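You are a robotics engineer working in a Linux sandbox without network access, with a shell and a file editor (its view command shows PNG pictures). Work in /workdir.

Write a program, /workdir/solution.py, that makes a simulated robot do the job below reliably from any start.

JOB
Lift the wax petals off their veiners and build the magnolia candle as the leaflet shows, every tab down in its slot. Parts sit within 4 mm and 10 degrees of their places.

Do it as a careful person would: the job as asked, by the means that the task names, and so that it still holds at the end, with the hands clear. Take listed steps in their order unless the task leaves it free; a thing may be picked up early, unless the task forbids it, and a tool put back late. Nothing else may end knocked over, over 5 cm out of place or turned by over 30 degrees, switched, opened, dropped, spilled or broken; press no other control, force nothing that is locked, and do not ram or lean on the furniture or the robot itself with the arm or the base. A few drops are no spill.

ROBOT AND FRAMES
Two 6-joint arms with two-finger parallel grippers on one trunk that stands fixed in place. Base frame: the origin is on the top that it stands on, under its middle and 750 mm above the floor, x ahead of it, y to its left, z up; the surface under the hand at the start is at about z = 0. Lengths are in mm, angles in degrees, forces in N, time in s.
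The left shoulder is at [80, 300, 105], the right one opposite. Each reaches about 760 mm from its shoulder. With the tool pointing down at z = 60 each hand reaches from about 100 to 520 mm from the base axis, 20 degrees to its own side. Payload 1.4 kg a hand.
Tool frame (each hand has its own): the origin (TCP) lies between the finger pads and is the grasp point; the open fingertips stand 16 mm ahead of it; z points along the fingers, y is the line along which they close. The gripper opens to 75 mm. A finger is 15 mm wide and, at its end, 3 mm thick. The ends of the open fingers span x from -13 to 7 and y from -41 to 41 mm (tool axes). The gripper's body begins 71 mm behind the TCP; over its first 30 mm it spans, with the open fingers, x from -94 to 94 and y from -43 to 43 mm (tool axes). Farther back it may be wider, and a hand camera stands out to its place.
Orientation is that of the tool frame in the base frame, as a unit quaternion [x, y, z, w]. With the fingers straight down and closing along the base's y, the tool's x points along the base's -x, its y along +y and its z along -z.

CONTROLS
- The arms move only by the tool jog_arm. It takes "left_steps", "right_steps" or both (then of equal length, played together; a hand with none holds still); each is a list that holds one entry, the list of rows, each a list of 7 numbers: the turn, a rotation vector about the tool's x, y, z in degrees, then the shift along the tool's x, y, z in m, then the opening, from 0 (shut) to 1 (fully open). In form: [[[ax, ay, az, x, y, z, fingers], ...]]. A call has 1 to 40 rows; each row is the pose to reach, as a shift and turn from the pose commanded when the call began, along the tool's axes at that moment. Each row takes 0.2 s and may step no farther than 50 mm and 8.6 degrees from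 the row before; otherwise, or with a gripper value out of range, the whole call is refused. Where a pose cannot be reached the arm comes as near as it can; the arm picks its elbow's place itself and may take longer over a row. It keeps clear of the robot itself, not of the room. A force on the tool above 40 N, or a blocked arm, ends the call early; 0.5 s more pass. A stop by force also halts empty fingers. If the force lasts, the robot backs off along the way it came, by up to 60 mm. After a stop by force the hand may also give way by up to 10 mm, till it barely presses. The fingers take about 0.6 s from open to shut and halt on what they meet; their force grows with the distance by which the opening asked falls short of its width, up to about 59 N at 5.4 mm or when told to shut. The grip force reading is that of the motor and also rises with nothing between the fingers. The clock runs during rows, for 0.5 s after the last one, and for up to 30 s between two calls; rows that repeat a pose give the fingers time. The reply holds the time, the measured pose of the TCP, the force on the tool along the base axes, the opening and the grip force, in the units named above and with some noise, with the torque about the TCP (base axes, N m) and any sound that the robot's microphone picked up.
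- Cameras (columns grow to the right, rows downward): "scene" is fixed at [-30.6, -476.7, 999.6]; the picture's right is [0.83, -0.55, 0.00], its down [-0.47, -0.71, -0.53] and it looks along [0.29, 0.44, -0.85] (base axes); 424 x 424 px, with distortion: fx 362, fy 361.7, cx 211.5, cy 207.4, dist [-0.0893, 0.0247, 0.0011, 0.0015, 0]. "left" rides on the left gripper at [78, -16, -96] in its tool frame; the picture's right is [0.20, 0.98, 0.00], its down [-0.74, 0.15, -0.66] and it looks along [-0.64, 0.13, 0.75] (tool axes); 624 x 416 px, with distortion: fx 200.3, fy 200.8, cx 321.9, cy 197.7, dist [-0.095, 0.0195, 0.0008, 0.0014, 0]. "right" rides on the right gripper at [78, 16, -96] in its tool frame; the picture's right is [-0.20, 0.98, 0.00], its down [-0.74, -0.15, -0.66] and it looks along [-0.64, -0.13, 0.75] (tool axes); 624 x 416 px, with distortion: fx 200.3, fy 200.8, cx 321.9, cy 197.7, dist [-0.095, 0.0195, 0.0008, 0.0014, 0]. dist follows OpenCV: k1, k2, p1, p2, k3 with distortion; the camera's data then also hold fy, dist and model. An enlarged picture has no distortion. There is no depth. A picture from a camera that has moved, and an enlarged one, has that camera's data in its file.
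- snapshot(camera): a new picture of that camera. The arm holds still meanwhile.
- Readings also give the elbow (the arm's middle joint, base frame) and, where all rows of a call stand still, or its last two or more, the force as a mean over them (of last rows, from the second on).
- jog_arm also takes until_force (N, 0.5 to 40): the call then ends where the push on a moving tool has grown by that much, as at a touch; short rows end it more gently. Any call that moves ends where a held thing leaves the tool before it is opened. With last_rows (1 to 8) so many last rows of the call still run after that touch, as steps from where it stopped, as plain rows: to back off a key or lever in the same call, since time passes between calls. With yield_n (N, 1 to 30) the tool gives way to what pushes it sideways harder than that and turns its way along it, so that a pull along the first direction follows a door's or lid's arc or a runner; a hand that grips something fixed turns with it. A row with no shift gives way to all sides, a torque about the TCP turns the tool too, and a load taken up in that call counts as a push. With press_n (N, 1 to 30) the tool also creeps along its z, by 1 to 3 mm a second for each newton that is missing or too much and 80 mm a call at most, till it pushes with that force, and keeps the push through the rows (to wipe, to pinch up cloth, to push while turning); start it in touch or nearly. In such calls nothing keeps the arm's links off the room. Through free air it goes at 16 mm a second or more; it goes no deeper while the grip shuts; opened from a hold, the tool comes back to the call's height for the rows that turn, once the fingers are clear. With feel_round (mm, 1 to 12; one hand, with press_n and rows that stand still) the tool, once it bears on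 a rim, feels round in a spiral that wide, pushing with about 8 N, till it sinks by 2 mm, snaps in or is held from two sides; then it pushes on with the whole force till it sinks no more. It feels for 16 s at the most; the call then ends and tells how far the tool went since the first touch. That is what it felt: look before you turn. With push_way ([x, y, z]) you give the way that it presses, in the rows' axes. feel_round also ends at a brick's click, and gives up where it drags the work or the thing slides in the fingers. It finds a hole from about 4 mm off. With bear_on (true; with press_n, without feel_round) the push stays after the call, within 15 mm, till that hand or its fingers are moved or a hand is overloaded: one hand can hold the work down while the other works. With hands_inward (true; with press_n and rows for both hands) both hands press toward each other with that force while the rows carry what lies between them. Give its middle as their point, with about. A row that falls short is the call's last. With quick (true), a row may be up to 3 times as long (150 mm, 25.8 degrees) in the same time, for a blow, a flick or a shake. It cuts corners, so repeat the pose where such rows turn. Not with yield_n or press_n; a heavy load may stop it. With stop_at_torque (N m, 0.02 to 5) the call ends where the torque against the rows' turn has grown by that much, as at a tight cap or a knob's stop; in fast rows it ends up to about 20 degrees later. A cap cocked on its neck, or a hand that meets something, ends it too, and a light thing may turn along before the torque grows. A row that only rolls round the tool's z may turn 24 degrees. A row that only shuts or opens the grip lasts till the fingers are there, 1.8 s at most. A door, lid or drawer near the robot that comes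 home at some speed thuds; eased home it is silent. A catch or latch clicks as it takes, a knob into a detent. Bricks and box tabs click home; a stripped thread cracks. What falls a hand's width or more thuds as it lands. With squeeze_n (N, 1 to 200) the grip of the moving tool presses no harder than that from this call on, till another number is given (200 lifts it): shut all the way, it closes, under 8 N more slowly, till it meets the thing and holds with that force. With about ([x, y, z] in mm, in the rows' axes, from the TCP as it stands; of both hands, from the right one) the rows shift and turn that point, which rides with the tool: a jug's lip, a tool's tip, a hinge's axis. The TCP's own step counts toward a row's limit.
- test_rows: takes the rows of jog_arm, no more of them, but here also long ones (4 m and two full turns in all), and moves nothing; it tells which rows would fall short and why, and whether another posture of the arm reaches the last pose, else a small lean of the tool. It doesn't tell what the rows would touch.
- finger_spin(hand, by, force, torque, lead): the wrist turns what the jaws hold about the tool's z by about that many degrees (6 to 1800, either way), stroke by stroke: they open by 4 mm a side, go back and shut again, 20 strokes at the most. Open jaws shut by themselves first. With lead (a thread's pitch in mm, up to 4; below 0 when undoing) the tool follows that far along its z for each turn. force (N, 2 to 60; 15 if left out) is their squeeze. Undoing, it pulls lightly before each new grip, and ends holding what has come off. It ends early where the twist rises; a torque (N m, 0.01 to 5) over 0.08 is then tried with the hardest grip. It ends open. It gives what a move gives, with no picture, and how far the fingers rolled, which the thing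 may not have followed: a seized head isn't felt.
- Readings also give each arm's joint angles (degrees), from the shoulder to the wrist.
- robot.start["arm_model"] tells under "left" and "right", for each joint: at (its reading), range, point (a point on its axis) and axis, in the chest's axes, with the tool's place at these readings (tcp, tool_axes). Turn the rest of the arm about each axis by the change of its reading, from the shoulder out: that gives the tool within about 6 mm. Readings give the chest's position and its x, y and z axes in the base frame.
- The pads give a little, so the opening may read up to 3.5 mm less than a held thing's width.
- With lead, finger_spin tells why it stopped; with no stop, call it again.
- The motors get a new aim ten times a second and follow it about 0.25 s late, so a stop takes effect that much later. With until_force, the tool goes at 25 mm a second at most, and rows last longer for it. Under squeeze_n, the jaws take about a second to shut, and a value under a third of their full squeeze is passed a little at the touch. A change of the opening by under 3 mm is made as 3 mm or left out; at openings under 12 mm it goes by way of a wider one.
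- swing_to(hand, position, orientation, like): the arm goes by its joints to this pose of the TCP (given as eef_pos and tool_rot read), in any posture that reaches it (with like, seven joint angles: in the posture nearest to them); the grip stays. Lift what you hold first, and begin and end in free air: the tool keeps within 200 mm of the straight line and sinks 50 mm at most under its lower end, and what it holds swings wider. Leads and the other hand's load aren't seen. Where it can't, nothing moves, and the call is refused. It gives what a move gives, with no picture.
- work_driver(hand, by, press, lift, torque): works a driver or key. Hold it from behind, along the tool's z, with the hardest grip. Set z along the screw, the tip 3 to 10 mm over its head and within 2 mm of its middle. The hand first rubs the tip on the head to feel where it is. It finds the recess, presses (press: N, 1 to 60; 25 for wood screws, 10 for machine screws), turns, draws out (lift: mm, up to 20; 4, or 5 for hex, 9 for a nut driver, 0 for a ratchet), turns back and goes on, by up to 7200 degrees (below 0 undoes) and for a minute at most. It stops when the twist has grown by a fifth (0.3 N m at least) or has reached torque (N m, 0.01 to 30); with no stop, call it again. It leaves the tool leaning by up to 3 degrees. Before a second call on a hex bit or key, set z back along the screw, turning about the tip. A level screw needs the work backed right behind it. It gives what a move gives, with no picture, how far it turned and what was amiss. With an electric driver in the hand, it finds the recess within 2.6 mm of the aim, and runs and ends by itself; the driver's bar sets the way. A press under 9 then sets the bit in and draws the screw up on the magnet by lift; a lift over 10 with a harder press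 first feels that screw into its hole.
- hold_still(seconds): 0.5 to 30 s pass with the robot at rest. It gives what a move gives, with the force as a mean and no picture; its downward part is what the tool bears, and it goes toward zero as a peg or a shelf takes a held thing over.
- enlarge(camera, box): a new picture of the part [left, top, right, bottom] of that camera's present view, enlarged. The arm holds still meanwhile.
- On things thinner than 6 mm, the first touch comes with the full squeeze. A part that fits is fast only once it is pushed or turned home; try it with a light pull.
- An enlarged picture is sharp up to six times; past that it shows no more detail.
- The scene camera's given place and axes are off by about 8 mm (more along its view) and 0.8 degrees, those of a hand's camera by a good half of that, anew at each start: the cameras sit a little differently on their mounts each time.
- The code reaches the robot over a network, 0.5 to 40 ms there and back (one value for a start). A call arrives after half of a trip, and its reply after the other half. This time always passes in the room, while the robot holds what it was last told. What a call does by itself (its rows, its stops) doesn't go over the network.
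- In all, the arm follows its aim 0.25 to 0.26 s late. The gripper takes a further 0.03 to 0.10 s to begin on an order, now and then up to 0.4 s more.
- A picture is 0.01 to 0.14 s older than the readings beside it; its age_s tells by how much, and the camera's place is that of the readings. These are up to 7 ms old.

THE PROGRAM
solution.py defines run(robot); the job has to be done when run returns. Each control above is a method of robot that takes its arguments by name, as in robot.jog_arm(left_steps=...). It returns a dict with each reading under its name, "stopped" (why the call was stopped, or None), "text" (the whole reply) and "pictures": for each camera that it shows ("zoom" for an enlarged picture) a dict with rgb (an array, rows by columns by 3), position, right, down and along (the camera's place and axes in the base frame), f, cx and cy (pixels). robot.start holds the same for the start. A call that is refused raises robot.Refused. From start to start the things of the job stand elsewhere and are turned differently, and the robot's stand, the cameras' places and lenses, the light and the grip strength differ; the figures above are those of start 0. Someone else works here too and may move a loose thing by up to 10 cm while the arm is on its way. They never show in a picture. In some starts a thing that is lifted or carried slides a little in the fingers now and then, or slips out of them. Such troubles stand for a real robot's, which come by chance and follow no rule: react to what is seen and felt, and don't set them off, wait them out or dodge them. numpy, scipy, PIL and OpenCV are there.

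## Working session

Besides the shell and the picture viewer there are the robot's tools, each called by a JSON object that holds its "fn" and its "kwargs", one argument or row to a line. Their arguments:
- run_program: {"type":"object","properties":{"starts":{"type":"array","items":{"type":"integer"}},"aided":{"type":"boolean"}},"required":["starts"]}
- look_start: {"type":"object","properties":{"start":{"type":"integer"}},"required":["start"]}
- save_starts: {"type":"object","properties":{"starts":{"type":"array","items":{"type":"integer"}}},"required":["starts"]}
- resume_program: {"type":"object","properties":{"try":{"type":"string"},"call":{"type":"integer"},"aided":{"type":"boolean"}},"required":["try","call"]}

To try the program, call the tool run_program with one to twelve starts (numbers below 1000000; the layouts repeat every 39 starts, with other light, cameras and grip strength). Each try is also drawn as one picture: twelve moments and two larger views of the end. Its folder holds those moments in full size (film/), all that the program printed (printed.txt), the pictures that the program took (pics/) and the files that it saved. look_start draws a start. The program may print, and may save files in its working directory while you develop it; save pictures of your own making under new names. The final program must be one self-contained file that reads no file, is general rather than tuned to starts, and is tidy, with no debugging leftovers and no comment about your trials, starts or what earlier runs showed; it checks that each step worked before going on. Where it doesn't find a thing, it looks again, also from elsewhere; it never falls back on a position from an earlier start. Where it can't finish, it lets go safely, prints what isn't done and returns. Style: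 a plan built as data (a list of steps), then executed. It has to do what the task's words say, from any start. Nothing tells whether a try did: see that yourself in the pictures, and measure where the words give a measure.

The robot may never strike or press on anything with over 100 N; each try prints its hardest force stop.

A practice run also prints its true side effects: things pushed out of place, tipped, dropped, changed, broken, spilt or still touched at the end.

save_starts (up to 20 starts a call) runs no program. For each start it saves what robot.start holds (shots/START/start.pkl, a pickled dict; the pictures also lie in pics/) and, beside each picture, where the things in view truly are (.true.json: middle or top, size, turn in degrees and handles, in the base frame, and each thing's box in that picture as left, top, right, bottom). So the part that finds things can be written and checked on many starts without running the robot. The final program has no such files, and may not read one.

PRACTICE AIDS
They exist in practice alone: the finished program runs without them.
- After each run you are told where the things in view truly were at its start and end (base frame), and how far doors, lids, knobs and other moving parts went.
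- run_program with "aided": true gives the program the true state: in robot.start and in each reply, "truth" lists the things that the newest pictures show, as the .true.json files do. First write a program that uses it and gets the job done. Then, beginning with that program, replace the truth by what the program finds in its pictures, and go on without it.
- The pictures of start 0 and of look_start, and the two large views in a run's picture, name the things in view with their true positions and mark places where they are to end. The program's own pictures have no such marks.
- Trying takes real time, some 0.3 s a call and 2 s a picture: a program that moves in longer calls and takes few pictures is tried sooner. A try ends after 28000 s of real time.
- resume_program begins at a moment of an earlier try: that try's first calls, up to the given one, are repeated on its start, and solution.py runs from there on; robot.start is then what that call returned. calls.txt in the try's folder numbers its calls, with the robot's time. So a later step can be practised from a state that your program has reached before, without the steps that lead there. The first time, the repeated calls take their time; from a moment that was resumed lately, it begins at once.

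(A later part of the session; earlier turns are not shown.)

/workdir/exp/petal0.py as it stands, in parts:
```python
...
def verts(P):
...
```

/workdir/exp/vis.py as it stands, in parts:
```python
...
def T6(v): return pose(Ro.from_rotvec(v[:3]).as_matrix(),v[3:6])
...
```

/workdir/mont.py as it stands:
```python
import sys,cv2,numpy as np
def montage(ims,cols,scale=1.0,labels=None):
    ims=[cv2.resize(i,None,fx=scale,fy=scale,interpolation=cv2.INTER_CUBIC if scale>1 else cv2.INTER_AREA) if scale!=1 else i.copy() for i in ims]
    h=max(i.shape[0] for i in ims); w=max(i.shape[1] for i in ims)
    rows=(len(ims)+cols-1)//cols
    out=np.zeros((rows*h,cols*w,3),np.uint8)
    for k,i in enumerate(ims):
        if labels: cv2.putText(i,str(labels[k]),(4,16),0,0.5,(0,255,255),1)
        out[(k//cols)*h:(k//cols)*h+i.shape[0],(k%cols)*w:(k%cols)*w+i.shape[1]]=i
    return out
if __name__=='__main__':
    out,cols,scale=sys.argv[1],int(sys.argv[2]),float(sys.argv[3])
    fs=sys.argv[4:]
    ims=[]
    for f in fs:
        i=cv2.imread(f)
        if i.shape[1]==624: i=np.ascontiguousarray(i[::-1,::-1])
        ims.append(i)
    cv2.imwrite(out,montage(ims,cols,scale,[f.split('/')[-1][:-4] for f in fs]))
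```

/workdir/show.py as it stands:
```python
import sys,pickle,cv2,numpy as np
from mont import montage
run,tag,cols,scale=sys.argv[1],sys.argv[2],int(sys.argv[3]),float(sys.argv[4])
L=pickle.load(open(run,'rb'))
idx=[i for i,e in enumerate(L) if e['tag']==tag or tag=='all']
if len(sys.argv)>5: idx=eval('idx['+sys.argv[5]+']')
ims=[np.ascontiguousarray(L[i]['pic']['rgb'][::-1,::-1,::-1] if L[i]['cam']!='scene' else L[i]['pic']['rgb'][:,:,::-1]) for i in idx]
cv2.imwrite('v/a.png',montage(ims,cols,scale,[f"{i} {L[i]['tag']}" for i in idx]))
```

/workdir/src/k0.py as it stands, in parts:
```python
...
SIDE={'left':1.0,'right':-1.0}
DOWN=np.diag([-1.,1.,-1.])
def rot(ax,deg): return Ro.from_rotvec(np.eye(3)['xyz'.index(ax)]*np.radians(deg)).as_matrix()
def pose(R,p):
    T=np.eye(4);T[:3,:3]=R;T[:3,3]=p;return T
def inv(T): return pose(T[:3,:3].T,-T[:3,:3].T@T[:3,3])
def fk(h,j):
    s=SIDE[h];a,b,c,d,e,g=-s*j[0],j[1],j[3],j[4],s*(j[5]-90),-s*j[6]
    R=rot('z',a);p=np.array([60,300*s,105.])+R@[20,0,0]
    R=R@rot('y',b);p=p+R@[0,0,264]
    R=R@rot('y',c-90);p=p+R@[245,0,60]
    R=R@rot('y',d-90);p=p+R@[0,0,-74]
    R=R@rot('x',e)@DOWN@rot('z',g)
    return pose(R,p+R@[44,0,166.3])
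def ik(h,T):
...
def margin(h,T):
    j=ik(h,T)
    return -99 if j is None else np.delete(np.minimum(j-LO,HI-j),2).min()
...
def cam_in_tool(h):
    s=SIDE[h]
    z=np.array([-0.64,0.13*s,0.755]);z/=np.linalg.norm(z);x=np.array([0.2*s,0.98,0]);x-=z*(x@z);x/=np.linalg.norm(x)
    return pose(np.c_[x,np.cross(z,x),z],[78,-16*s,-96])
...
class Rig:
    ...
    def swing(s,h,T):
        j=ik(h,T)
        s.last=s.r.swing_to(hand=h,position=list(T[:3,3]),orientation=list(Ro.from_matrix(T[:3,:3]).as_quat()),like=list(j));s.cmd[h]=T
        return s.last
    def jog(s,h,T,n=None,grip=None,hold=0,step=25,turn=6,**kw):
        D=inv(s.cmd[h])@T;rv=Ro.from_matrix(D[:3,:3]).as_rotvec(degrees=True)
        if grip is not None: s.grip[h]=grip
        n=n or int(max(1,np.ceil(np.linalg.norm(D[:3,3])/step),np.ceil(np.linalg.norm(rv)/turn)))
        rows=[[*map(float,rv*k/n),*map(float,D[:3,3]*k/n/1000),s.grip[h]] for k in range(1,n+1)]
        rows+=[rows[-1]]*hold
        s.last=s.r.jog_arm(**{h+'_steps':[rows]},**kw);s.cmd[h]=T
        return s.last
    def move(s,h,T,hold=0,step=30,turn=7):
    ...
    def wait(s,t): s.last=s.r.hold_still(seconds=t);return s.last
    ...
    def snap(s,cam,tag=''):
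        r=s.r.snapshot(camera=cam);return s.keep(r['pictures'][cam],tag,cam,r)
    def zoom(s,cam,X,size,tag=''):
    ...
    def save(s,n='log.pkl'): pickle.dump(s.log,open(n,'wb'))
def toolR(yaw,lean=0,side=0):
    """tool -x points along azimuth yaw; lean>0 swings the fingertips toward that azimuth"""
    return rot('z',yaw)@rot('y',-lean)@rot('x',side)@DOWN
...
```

View /workdir/v/a.png

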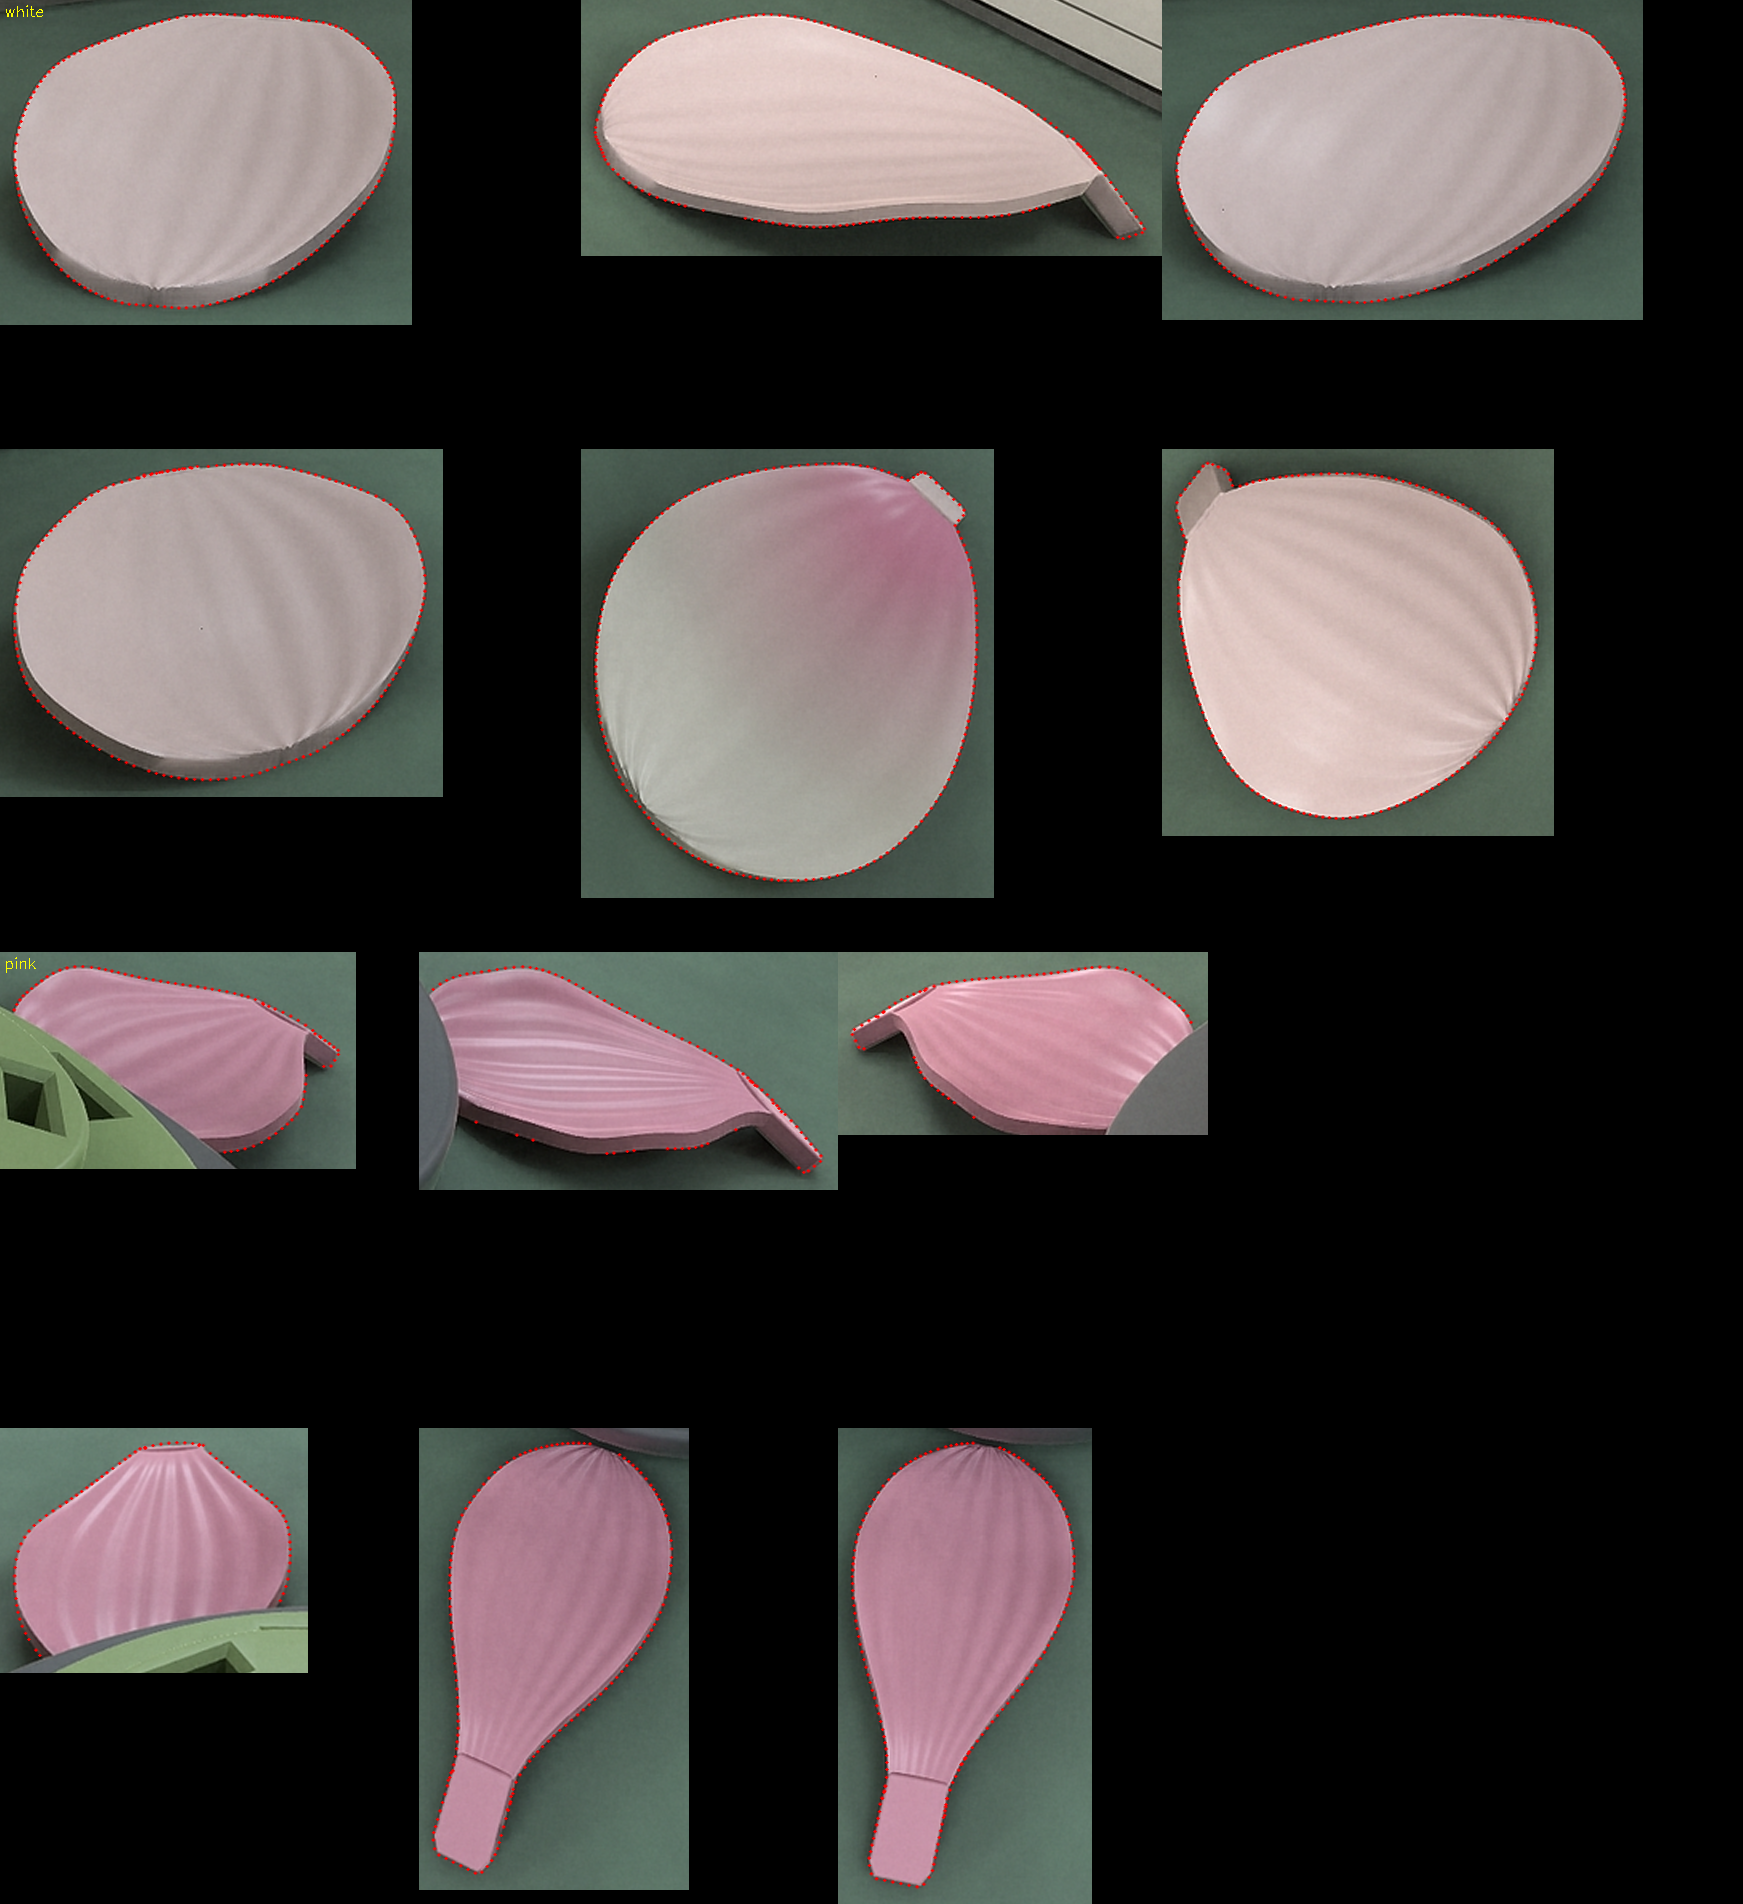

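```bash
cd /workdir; cat > exp/e3.py <<'E'
def run(robot):
    g=Rig(robot)
    for h in SIDE: g.swing(h,pose(toolR(0),[370,300*SIDE[h],160]))
    for h in SIDE:
        for o in (1,0.75,0.5,0.25,0.0,1):
            g.jog(h,g.cmd[h],grip=o,hold=6);g.zoom(h,(g.T(h)@[0,0,-5,1])[:3],100,'fing')
        g.snap(h,'wide')
    R=toolR(75,62);T=pose(R,[300,-90,250]);print(margin('right',T));g.move('right',T,hold=4)
    for yaw,o in ((-15,0.5),(-105,0.5),(-60,.5),(30,.5),(-15,0),(-105,0)):
        T=pose(toolR(yaw),[340,110,130]);g.move('left',T);g.jog('left',T,grip=o,hold=6)
        X=(g.T('left')@[-10,0,-55,1])[:3];g.zoom('right',X,230,'grip');g.zoom('right',g.T('left')[:3,3],90,'grip')
    g.save()
E
cat src/k0.py exp/e3.py > solution.py; python3 -c "
from solution import *
print(margin('right',pose(toolR(75,62),[300,-90,250])))"
```

```text
43.93073040238665
```

{"fn": "run_program", "kwargs": {
  "starts": [0]
}}

```text
start 0: the program ran to its end; ended at 60 s after 53 calls; force stops 0; side effects: none; picture: runs/007_start0/film.png
truly, at the start (base frame, mm): large white petal middle [193.0, 114.0, 2.0], turned 24.0 degrees; large white petal middle [171.0, 290.0, 5.0], turned 96.0 degrees; large white petal middle [296.0, 485.0, 2.0], turned -126.0 degrees; large white petal middle [479.0, 293.0, 2.0], turned 84.0 degrees; large white petal middle [463.0, 111.0, 2.0], turned 150.0 degrees; small pink petal middle [456.0, -45.0, 2.0], turned -165.0 degrees; small pink petal middle [242.0, 24.0, 2.0], turned 12.0 degrees; small pink petal middle [253.0, -343.0, 2.0], turned 84.0 degrees; small pink petal middle [338.0, -51.0, 2.0], turned 81.0 degrees; small pink petal middle [153.0, -120.0, 2.0], turned 80.0 degrees; yellow candle heart middle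 [501.0, -409.0, 26.0], turned 30.0 degrees; peg block middle [395.0, -325.0, 8.0], turned -90.0 degrees; large casting veiner middle [399.0, 330.0, 19.0], turned 0.0 degrees; large casting veiner middle [399.0, 245.0, 19.0], turned 0.0 degrees; small casting veiner middle [392.0, -240.0, 22.0], turned 0.0 degrees; small casting veiner middle [267.0, -295.0, 22.0], turned 0.0 degrees
truly, at the end (base frame, mm): large white petal middle [193.0, 114.0, 2.0], turned 24.0 degrees; large white petal middle [171.0, 290.0, 5.0], turned 96.0 degrees; large white petal middle [296.0, 485.0, 2.0], turned -126.0 degrees; large white petal middle [479.0, 293.0, 2.0], turned 84.0 degrees; large white petal middle [463.0, 111.0, 2.0], turned 150.0 degrees; small pink petal middle [456.0, -45.0, 2.0], turned -165.0 degrees; small pink petal middle [242.0, 24.0, 2.0], turned 12.0 degrees; small pink petal middle [253.0, -343.0, 2.0], turned 84.0 degrees; small pink petal middle [338.0, -51.0, 2.0], turned 81.0 degrees; small pink petal middle [153.0, -120.0, 2.0], turned 80.0 degrees; yellow candle heart middle [501.0, -409.0, 26.0], turned 30.0 degrees; flower base middle [335.0, 45.0, 18.0], turned -90.0 degrees; large casting veiner middle [274.0, 215.0, 19.0], turned 0.0 degrees; large casting veiner middle [399.0, 245.0, 19.0], turned 0.0 degrees; large casting veiner middle [214.0, 299.0, 19.0], turned -12.0 degrees; large casting veiner middle [399.0, 330.0, 19.0], turned 0.0 degrees
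43.93073040238665
```

```bash
cd /workdir; python3 show.py runs/007_start0/log.pkl fing 3 0.8 0:6; cp v/a.png v/b.png;  python3 show.py runs/007_start0/log.pkl grip 2 1.3 0:4
```

```text
(no output)
```

View /workdir/v/a.png

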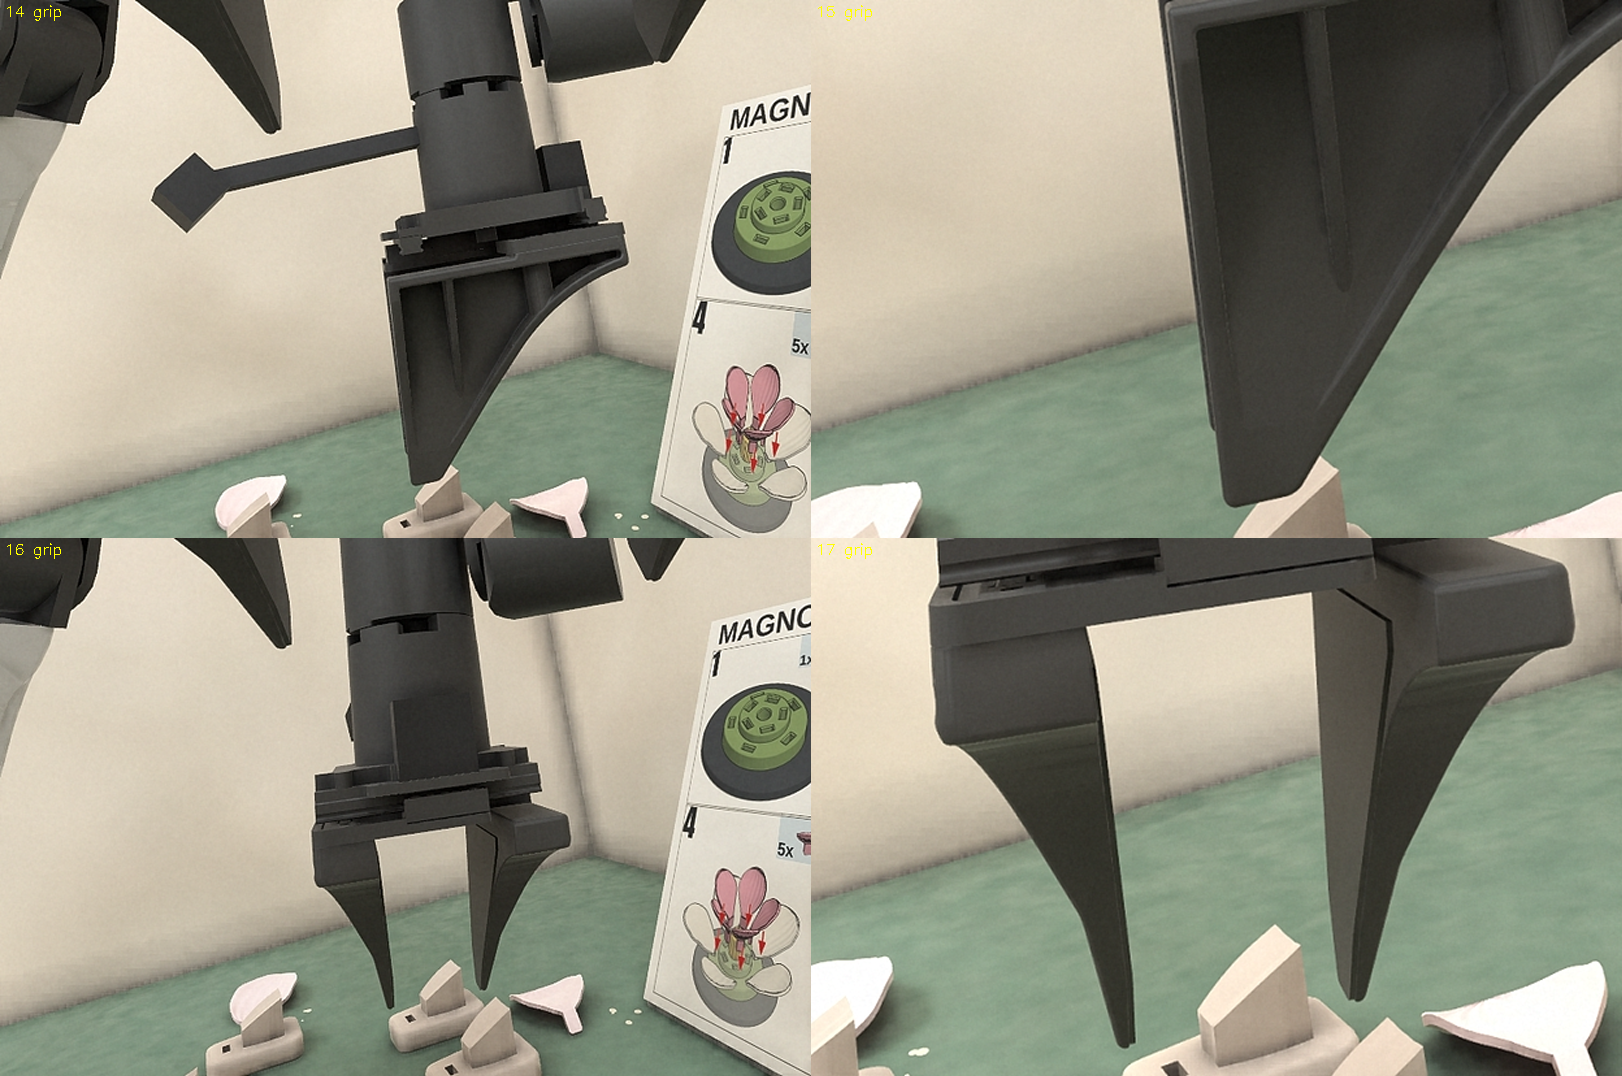

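View /workdir/v/b.png

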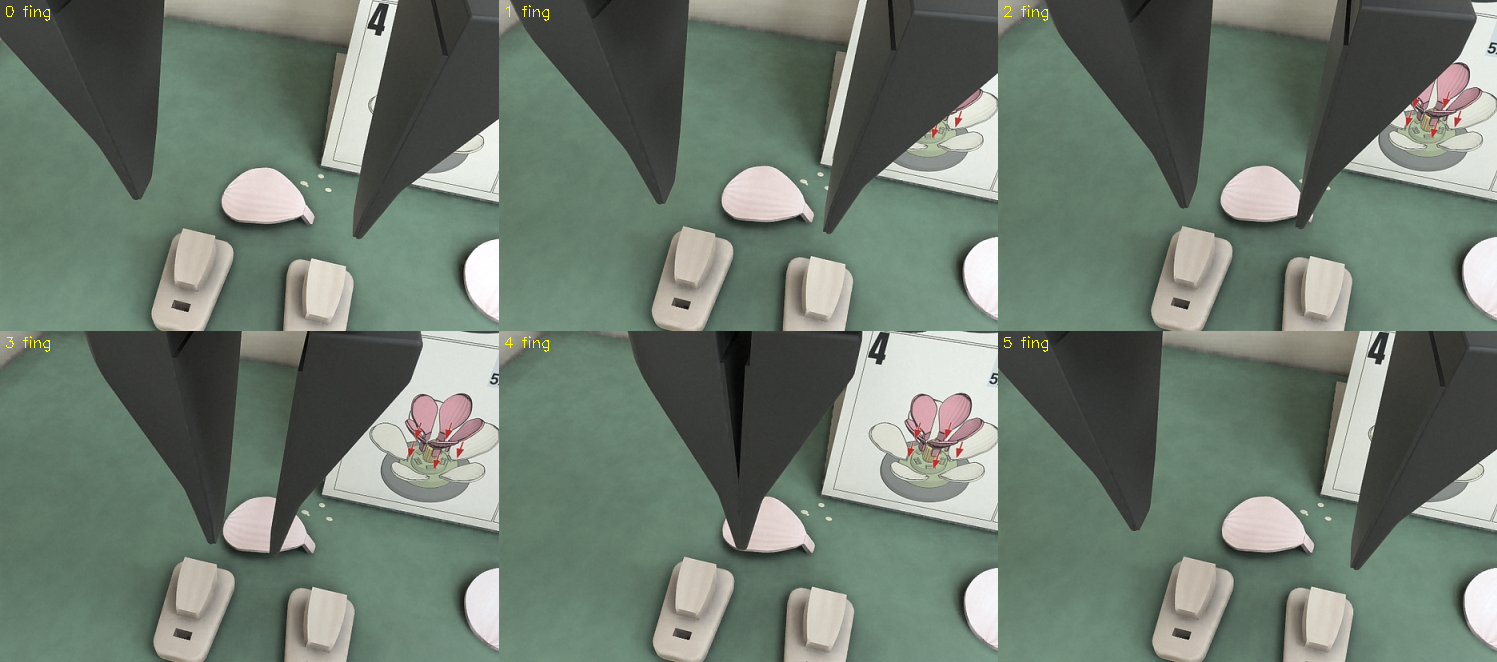

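```bash
cd /workdir; cat > exp/fing.py <<'E'
from vis import *
L=pickle.load(open('runs/007_start0/log.pkl','rb'))
off={'left':[-1.23,-0.18,0,0.98,-0.31,-2.4,0.87],'right':[1.39,-1.69,0,2.84,-4.45,0.31,2.24]}
cam={'left':[0.05,0.01,0.71,-0.75,1.53,0.31],'right':[-0.09,0.38,-0.15,1.1,0.02,-2.48]}
def T(e,h): return fk(h,np.array(e['rd'][h+'_joint angles'])+off[h])
def C(e,h): return T(e,h)@cam_in_tool(h)@T6(np.r_[np.radians(cam[h][:3]),cam[h][3:]])
def hit(i,pts,ax,val,org):
    e=L[i];p=e['pic'];M=inv(T(e,'left'))@C(e,'right')
    for name,(u,v) in pts.items():
        u=623-(u-org[0])/1.3;v=413-(v-org[1])/1.3
        d=M[:3,:3]@[(u-p['cx'])/p['f'],(v-p['cy'])/p['f'],1];t=(val(name)-M[ax,3])/d[ax];print(i,name,M[:3,3]+t*d)
print(L[14]['rd']['left_gripper_width'])
hit(15,dict(tipF=(1224,506),tipB=(1300,496),front_top=(1168,10),back1=(1400,300),back2=(1500,135),back3=(1560,72),back4=(1620,38)),1,lambda n:-21 if 'tip' in n else -30,(811,0))
hit(14,dict(corner=(629,262),corner2=(624,224),camL=(152,193),camB=(187,232),camT=(195,152),stalk=(415,137),cylF=(422,210),cylB=(540,195),cylF2=(400,10),cylB2=(513,10),box=(582,142),motorB=(550,80),motorB2=(668,58),plateF=(381,238)),1,lambda n:-45 if 'corner' in n else -20 if n in('camL','camB','camT','stalk','motorB','motorB2') else -40 if 'plate' in n else 0,(0,0))
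hit(17,dict(tipLi=(1134,1046),tipLo=(1117,1046),kneeL=(1081,917),tipRi=(1352,1000),tipRo=(1366,998),kneeR=(1402,861),inL=(1101,722),oL2=(1020,820),oL3=(942,742),oR=(1572,642)),0,lambda n:-6 if 'tip' in n else -22 if 'knee' in n else -55 if n in('inL',) else -55 if n=='oL2' else -92,(811,538))
E
python3 exp/fing.py
```

```text
37.7
15 tipF [ 10.85 -21.    21.  ]
15 tipB [ -1.39 -21.    22.18]
15 front_top [  9.26 -30.   -55.02]
15 back1 [-21.56 -30.    -4.4 ]
15 back2 [-42.91 -30.   -25.45]
15 back3 [-55.23 -30.   -33.19]
15 back4 [-66.87 -30.   -36.59]
14 corner [-88.06 -45.   -45.11]
14 corner2 [-89.7 -45.  -59.9]
14 camL [ 101.27  -20.   -106.06]
14 camB [ 88.18 -20.   -87.86]
14 camT [  83.03  -20.   -120.47]
14 stalk [ -11.81  -20.   -112.14]
14 cylF [-11.53   0.   -80.76]
14 cylB [-68.49   0.   -78.14]
14 cylF2 [ -15.89    0.   -179.63]
14 cylB2 [ -74.01    0.   -171.96]
14 box [-94.83   0.   -99.58]
14 motorB [ -79.39  -20.   -128.89]
14 motorB2 [-140.65  -20.   -131.13]
14 plateF [  9.62 -40.   -71.64]
17 tipLi [ -6.   -22.6   21.01]
17 tipLo [ -6.   -25.45  20.46]
17 kneeL [-22.   -29.56  -4.27]
17 tipRi [-6.   15.67 21.26]
17 tipRo [-6.   18.18 21.42]
17 kneeR [-22.    24.99  -2.93]
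17 inL [-55.   -24.   -38.77]
17 oL2 [-55.   -37.14 -27.63]
17 oL3 [-92.   -45.05 -46.63]
17 oR [-92.    40.4  -44.98]
```

```bash
cd /workdir; cat > exp/cover.py <<'E'
from vis import *
def grasp(kind,fam,phi):
    g={'white':[33,0,22],'pink':[17,0,33]}[kind]
    R=rot('y',-phi)@DOWN@(np.eye(3) if fam=='A' else rot('z',180))
    return pose(R,g-R@[0,0,11])
for B in [(335,45),(335,145),(335,245),(335,-55),(335,-155),(285,95),(285,-5),(335,-255),(385,45)]:
  print('base',B)
  for kind,r,z,a0,rng in(('white',32,28,36,dict(A=(14,50),B=(0,25))),('pink',18,37,0,dict(A=(34,50),B=(16,24)))):
    s=''
    for k in range(5):
        S=pose(rot('z',a0+72*k),np.r_[B,0]+rot('z',a0+72*k)@[r,0,z]);s+=f' |{a0+72*k}:'
        for h in SIDE:
            for fam in 'AB':
                ok=[p for p in range(rng[fam][0],rng[fam][1]+1,2) if min(margin(h,pose(np.eye(3),[0,0,dz])@S@grasp(kind,fam,p)) for dz in(0,20))>3]
                if ok: s+=f' {h[0]}{fam}{ok[0]}-{ok[-1]}'
    print('  ',kind[0],s)
E
python3 exp/cover.py
```

```text
base (335, 45)
   w  |36: lA14-50 lB0-24 rA14-50 |108: lB0-16 rA14-50 |180: lB0-18 rB0-8 |252: lA14-50 lB8-24 rB0-6 |324: lA14-50 rA14-50 rB0-24
   p  |0: lA34-50 rA34-50 |72: lB16-18 rA34-50 |144: rB16-20 |216: lB16-24 |288: lA34-50
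base (335, 145)
   w  |36: lA14-50 lB8-24 rA32-50 |108: lB0-24 rA36-50 |180: lB0-24 |252: lA14-50 lB0-24 |324: lA14-50
   p  |0: lA34-50 rA36-50 |72: lA34-40 lB16-24 rA34-50 |144: |216: lB16-24 |288: lA34-50
base (335, 245)
   w  |36: lA14-50 |108: lA14-22 lB0-24 |180: lB0-24 |252: lA14-50 lB0-24 |324: lA14-50
   p  |0: lA34-50 |72: lA34-50 lB16-24 rA46-50 |144: lB16-18 |216: lB16-24 |288: lA34-50 lB16-24
base (335, -55)
   w  |36: lA14-50 lB0-24 rA14-50 |108: lB0-4 rA14-50 rB4-24 |180: lB0-6 rB0-20 |252: lA14-50 rB0-16 |324: lA16-50 rA14-50 rB0-24
   p  |0: lA34-50 rA34-50 |72: rA34-50 |144: rB16-24 |216: |288: lA34-50 rB16-20
base (335, -155)
   w  |36: rA14-50 |108: rA14-50 rB0-24 |180: rB0-24 |252: lA38-50 rB0-24 |324: lA34-50 rA14-50 rB12-24
   p  |0: lA40-50 rA34-50 |72: rA34-50 |144: rB16-24 |216: |288: lA34-50 rA34-42 rB16-24
base (285, 95)
   w  |36: lA14-50 lB0-24 rA18-50 |108: lB0-24 rA16-50 |180: lB0-24 rA14-14 rB0-6 |252: lA14-50 lB6-24 rB0-4 |324: lA14-50 rA14-30 rB0-24
   p  |0: lA34-50 rA34-50 rB16-24 |72: lB16-24 rA34-50 |144: rA34-50 rB16-24 |216: lA34-38 lB16-24 |288: lA34-50
base (285, -5)
   w  |36: lA14-50 lB0-24 rA14-50 |108: lB0-14 rA14-50 |180: lB0-22 rB0-22 |252: lA14-50 rB0-14 |324: lA14-50 rA14-50 rB0-24
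   p  |0: lA34-50 rA34-50 |72: rA34-50 |144: rA34-50 rB16-24 |216: lA34-50 lB16-24 |288: lA34-50
base (335, -255)
   w  |36: rA14-50 |108: rA14-48 rB0-24 |180: rB0-24 |252: rA14-26 rB0-24 |324: rA14-50
   p  |0: rA34-50 |72: rA34-50 rB16-24 |144: rB16-22 |216: rB16-18 |288: lA48-50 rA34-50 rB16-24
base (385, 45)
   w  |36: lA14-50 lB0-24 rA22-50 |108: lB0-10 rA20-50 |180: lB0-10 rB0-0 |252: lA14-50 lB0-24 rB0-0 |324: lA14-50 rA22-50 rB8-24
   p  |0: lA34-50 rA34-50 |72: rA34-50 |144: |216: |288: lA34-50
```

```bash
cd /workdir; cat > exp/e4.py <<'E'
import time
OFF={'left':np.array([-1.23,-0.18,0,0.98,-0.31,-2.4,0.87]),'right':np.array([1.39,-1.69,0,2.84,-4.45,0.31,2.24])}
class Arm:
    def __init__(s,g,h):
        s.g=g;s.h=h;s.band=np.array([[.35,1.1,0,1.0,.7,.55,.7]]*2);s.o=1.0
        T=pose(toolR(0),[370,300*SIDE[h],160]);g.swing(h,T);s.c=ik(h,T);g.wait(1)
    @property
    def q(s):
        r=s.g.last;j=np.array(r[s.h+'_joint angles']);p=fk(s.h,j)[:3,3]
        J=np.array([(fk(s.h,j+np.eye(7)[i]*.01)[:3,3]-p)/.01 for i in range(7)]).T
        return j+J.T@np.linalg.solve(J@J.T+np.eye(3)*4,np.array(r[s.h+'_eef_pos'])-p)
    def T(s): return fk(s.h,s.q+OFF[s.h])
    def send(s,cs,**kw):
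        while cs:
            part,cs=cs[:22],cs[22:];I=inv(fk(s.h,s.c));rows=[]
            for c in part:
                D=I@fk(s.h,c);rows.append([*map(float,Ro.from_matrix(D[:3,:3]).as_rotvec(degrees=True)),*map(float,D[:3,3]/1000),float(s.o)])
            r=s.g.last=s.g.r.jog_arm(**{s.h+'_steps':[rows]},**kw);s.c=part[-1]
            extra=[l for l in r['text'].split('\n') if not l.startswith(('left_','right_','time_s','chest','left joints','right joints'))]
            if extra or r['stopped']: print('NOTE',r['stopped'],extra)
    def go(s,T,step=30,hold=3,learn=True,dead=0.04):
        q0=s.q;q1=ik(s.h,T)-OFF[s.h];d=q1-q0;sg=np.sign(d)*(abs(d)>dead);b=np.where(sg>0,s.band[0],s.band[1]);n=1
        c0=np.where(sg!=0,q0+sg*b,q0);c1=np.where(sg!=0,q1+sg*b,q0)
        while True:
            cs=[c0+(c1-c0)*k/n for k in range(n+1)];Ts=[fk(s.h,c) for c in cs];D=[inv(a)@b for a,b in zip(Ts,Ts[1:])]
            if max(np.linalg.norm(x[:3,3]) for x in D)<step and max(np.degrees(Ro.from_matrix(x[:3,:3]).magnitude()) for x in D)<min(6,step/3): break
            n+=1
        s.send(cs+[c1]*hold);q=s.q;moved=(sg!=0)&((q-q0)*sg>0.06)
        for i in np.nonzero(moved)[0]:
            k=0 if sg[i]>0 else 1
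            if learn: s.band[k,i]+=0.6*((c1[i]-q[i])*sg[i]-s.band[k,i])
        return T[:3,3]-s.T()[:3,3],np.delete(q1-q,2)
    def fine(s,T,n=3,tol=0.4,**kw):
        for i in range(n):
            e,dq=s.go(T,**kw);print('   fine',i,e,dq)
            if np.linalg.norm(e)<tol: break
    def grip(s,w,**kw):
        s.o=w/75;s.send([s.c]*6,**kw);r=s.g.last;print('grip',w,kw,r[s.h+'_gripper_width'],r[s.h+'_gripper_force'])
def up(T,z): return pose(np.eye(3),[0,0,z])@T
def run(robot):
    g=Rig(robot);A={h:Arm(g,h) for h in SIDE}
    def show(tag,h):
        g.zoom(h,(g.T(h)@[0,0,12,1])[:3],95,tag);print(tag,[(t['centre'],t['yaw'],t['tilt']) for t in g.log[-1]['truth'] if np.linalg.norm(np.array(t['centre'])-g.T(h)[:3,3])<60],g.last[h+'_gripper_width'],g.last[h+'_wrist_force'])
    for kind,h,fam,th,root,yaw,tilt,gp,w in(('white','left','A',12,[165.5,101.8,10.5],24,39,[32,0,22.5],56),('pink','right','A',15,[149,-143.1,6.9],80,59,[17,0,33],40)):
        a=A[h];P=pose(rot('z',yaw)@rot('y',tilt),root);R=rot('y',th-tilt)@DOWN@(np.eye(3) if fam=='A' else rot('z',180));G=pose(R,gp-R@[0,0,9]);T=P@G
        print(kind,T[:3,3],margin(h,T));t0=time.time();s0=g.last['time_s']
        a.go(up(T,100));a.grip(w+16);a.fine(up(T,30));show('pre',h);a.fine(T,step=8);show('at',h)
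        print('real',time.time()-t0,'sim',g.last['time_s']-s0)
        a.grip(0,squeeze_n=4);show('shut',h);a.go(up(T,40),step=8);show('lift',h)
        U=pose(rot('z',yaw),[root[0],root[1],50]);a.go(U@G);show('upright',h)
        for sq in (8,15):
            a.grip(0,squeeze_n=sq);show('sq%d'%sq,h)
        a.grip(0,squeeze_n=4)
        for z in (20,14,12,10,7,4):
            U[2,3]=z-(3 if kind=='pink' else 0);a.fine(U@G,n=2,step=3,learn=z>13);show('press%d'%z,h)
        a.go(up(U@G,40),step=8);show('after',h)
        for sq in (25,40,200):
            a.grip(0,squeeze_n=sq);show('sq%d'%sq,h)
        a.go(up(T,8),step=8);a.grip(w+16);a.go(up(T,100));show('left',h);print(a.band)
        a.go(pose(toolR(0),[370,300*SIDE[h],160]))
    g.save()
E
cat src/k0.py exp/e4.py > solution.py; python3 exp/petalfit.py white | grep "^white"; python3 - <<'E'
import sys;sys.path.insert(0,'exp')
from petal0 import *
for k in('white','pink'):
    X=verts(np.load(f'exp/{k}.npy'))[:-20].reshape(-1,18,3);print(k);print(np.c_[UU,(X[:,8]+X[:,9])/2,(X[:,4]+X[:,13])/2][8:21])
E
```

```text
whiteA 4.581070545077785 (24, 0)
whiteB 2.878387095447732 (150, -4)
whiteA [23.61 39.47 -0.09] [167.01 102.46  11.52] -0.16801644448150022 -0.3128767181009664 17.053102657094662
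whiteB [149.71  39.45   0.04] [487.38  96.26  11.48] -0.18751740415321194 -0.3601778898728636 16.99988549483767
white
[[ 0.35 16.02 24.67 18.12 18.07  0.   13.75]
 [ 0.4  18.82 26.11 20.81 21.25  0.   15.17]
 [ 0.45 21.74 27.17 23.2  24.46  0.   16.52]
 [ 0.5  24.85 27.83 25.   27.69  0.   17.81]
 [ 0.55 28.09 28.13 26.26 30.93  0.   19.09]
 [ 0.6  31.39 28.11 27.19 34.16  0.   20.38]
 [ 0.65 34.63 27.74 28.09 37.37  0.   21.73]
 [ 0.7  37.7  26.96 29.28 40.55  0.   23.15]
 [ 0.75 40.66 25.71 30.57 43.68  0.   24.68]
 [ 0.8  43.72 23.93 31.61 46.74  0.   26.34]
 [ 0.85 47.   21.5  32.34 49.72  0.   28.14]
 [ 0.88 49.1  19.63 32.68 51.45  0.   29.31]
 [ 0.91 51.29 17.34 32.97 53.14  0.   30.54]]
pink
[[ 0.35  7.72 15.15 17.49  8.83  0.   16.57]
 [ 0.4   8.99 16.88 20.46 10.8   0.   18.85]
 [ 0.45 10.26 18.32 23.48 12.84  0.   21.08]
 [ 0.5  11.79 19.4  26.26 14.91  0.   23.27]
 [ 0.55 13.68 20.05 28.66 17.    0.   25.45]
 [ 0.6  15.97 20.24 30.62 19.1   0.   27.62]
 [ 0.65 18.36 20.04 32.45 21.18  0.   29.81]
 [ 0.7  20.46 19.5  34.52 23.22  0.   32.03]
 [ 0.75 22.33 18.63 36.75 25.21  0.   34.31]
 [ 0.8  24.27 17.34 38.89 27.12  0.   36.64]
 [ 0.85 26.45 15.55 40.84 28.94  0.   39.05]
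 [ 0.88 27.94 14.17 41.91 29.97  0.   40.54]
 [ 0.91 29.52 12.5  42.96 30.96  0.   42.06]]
```

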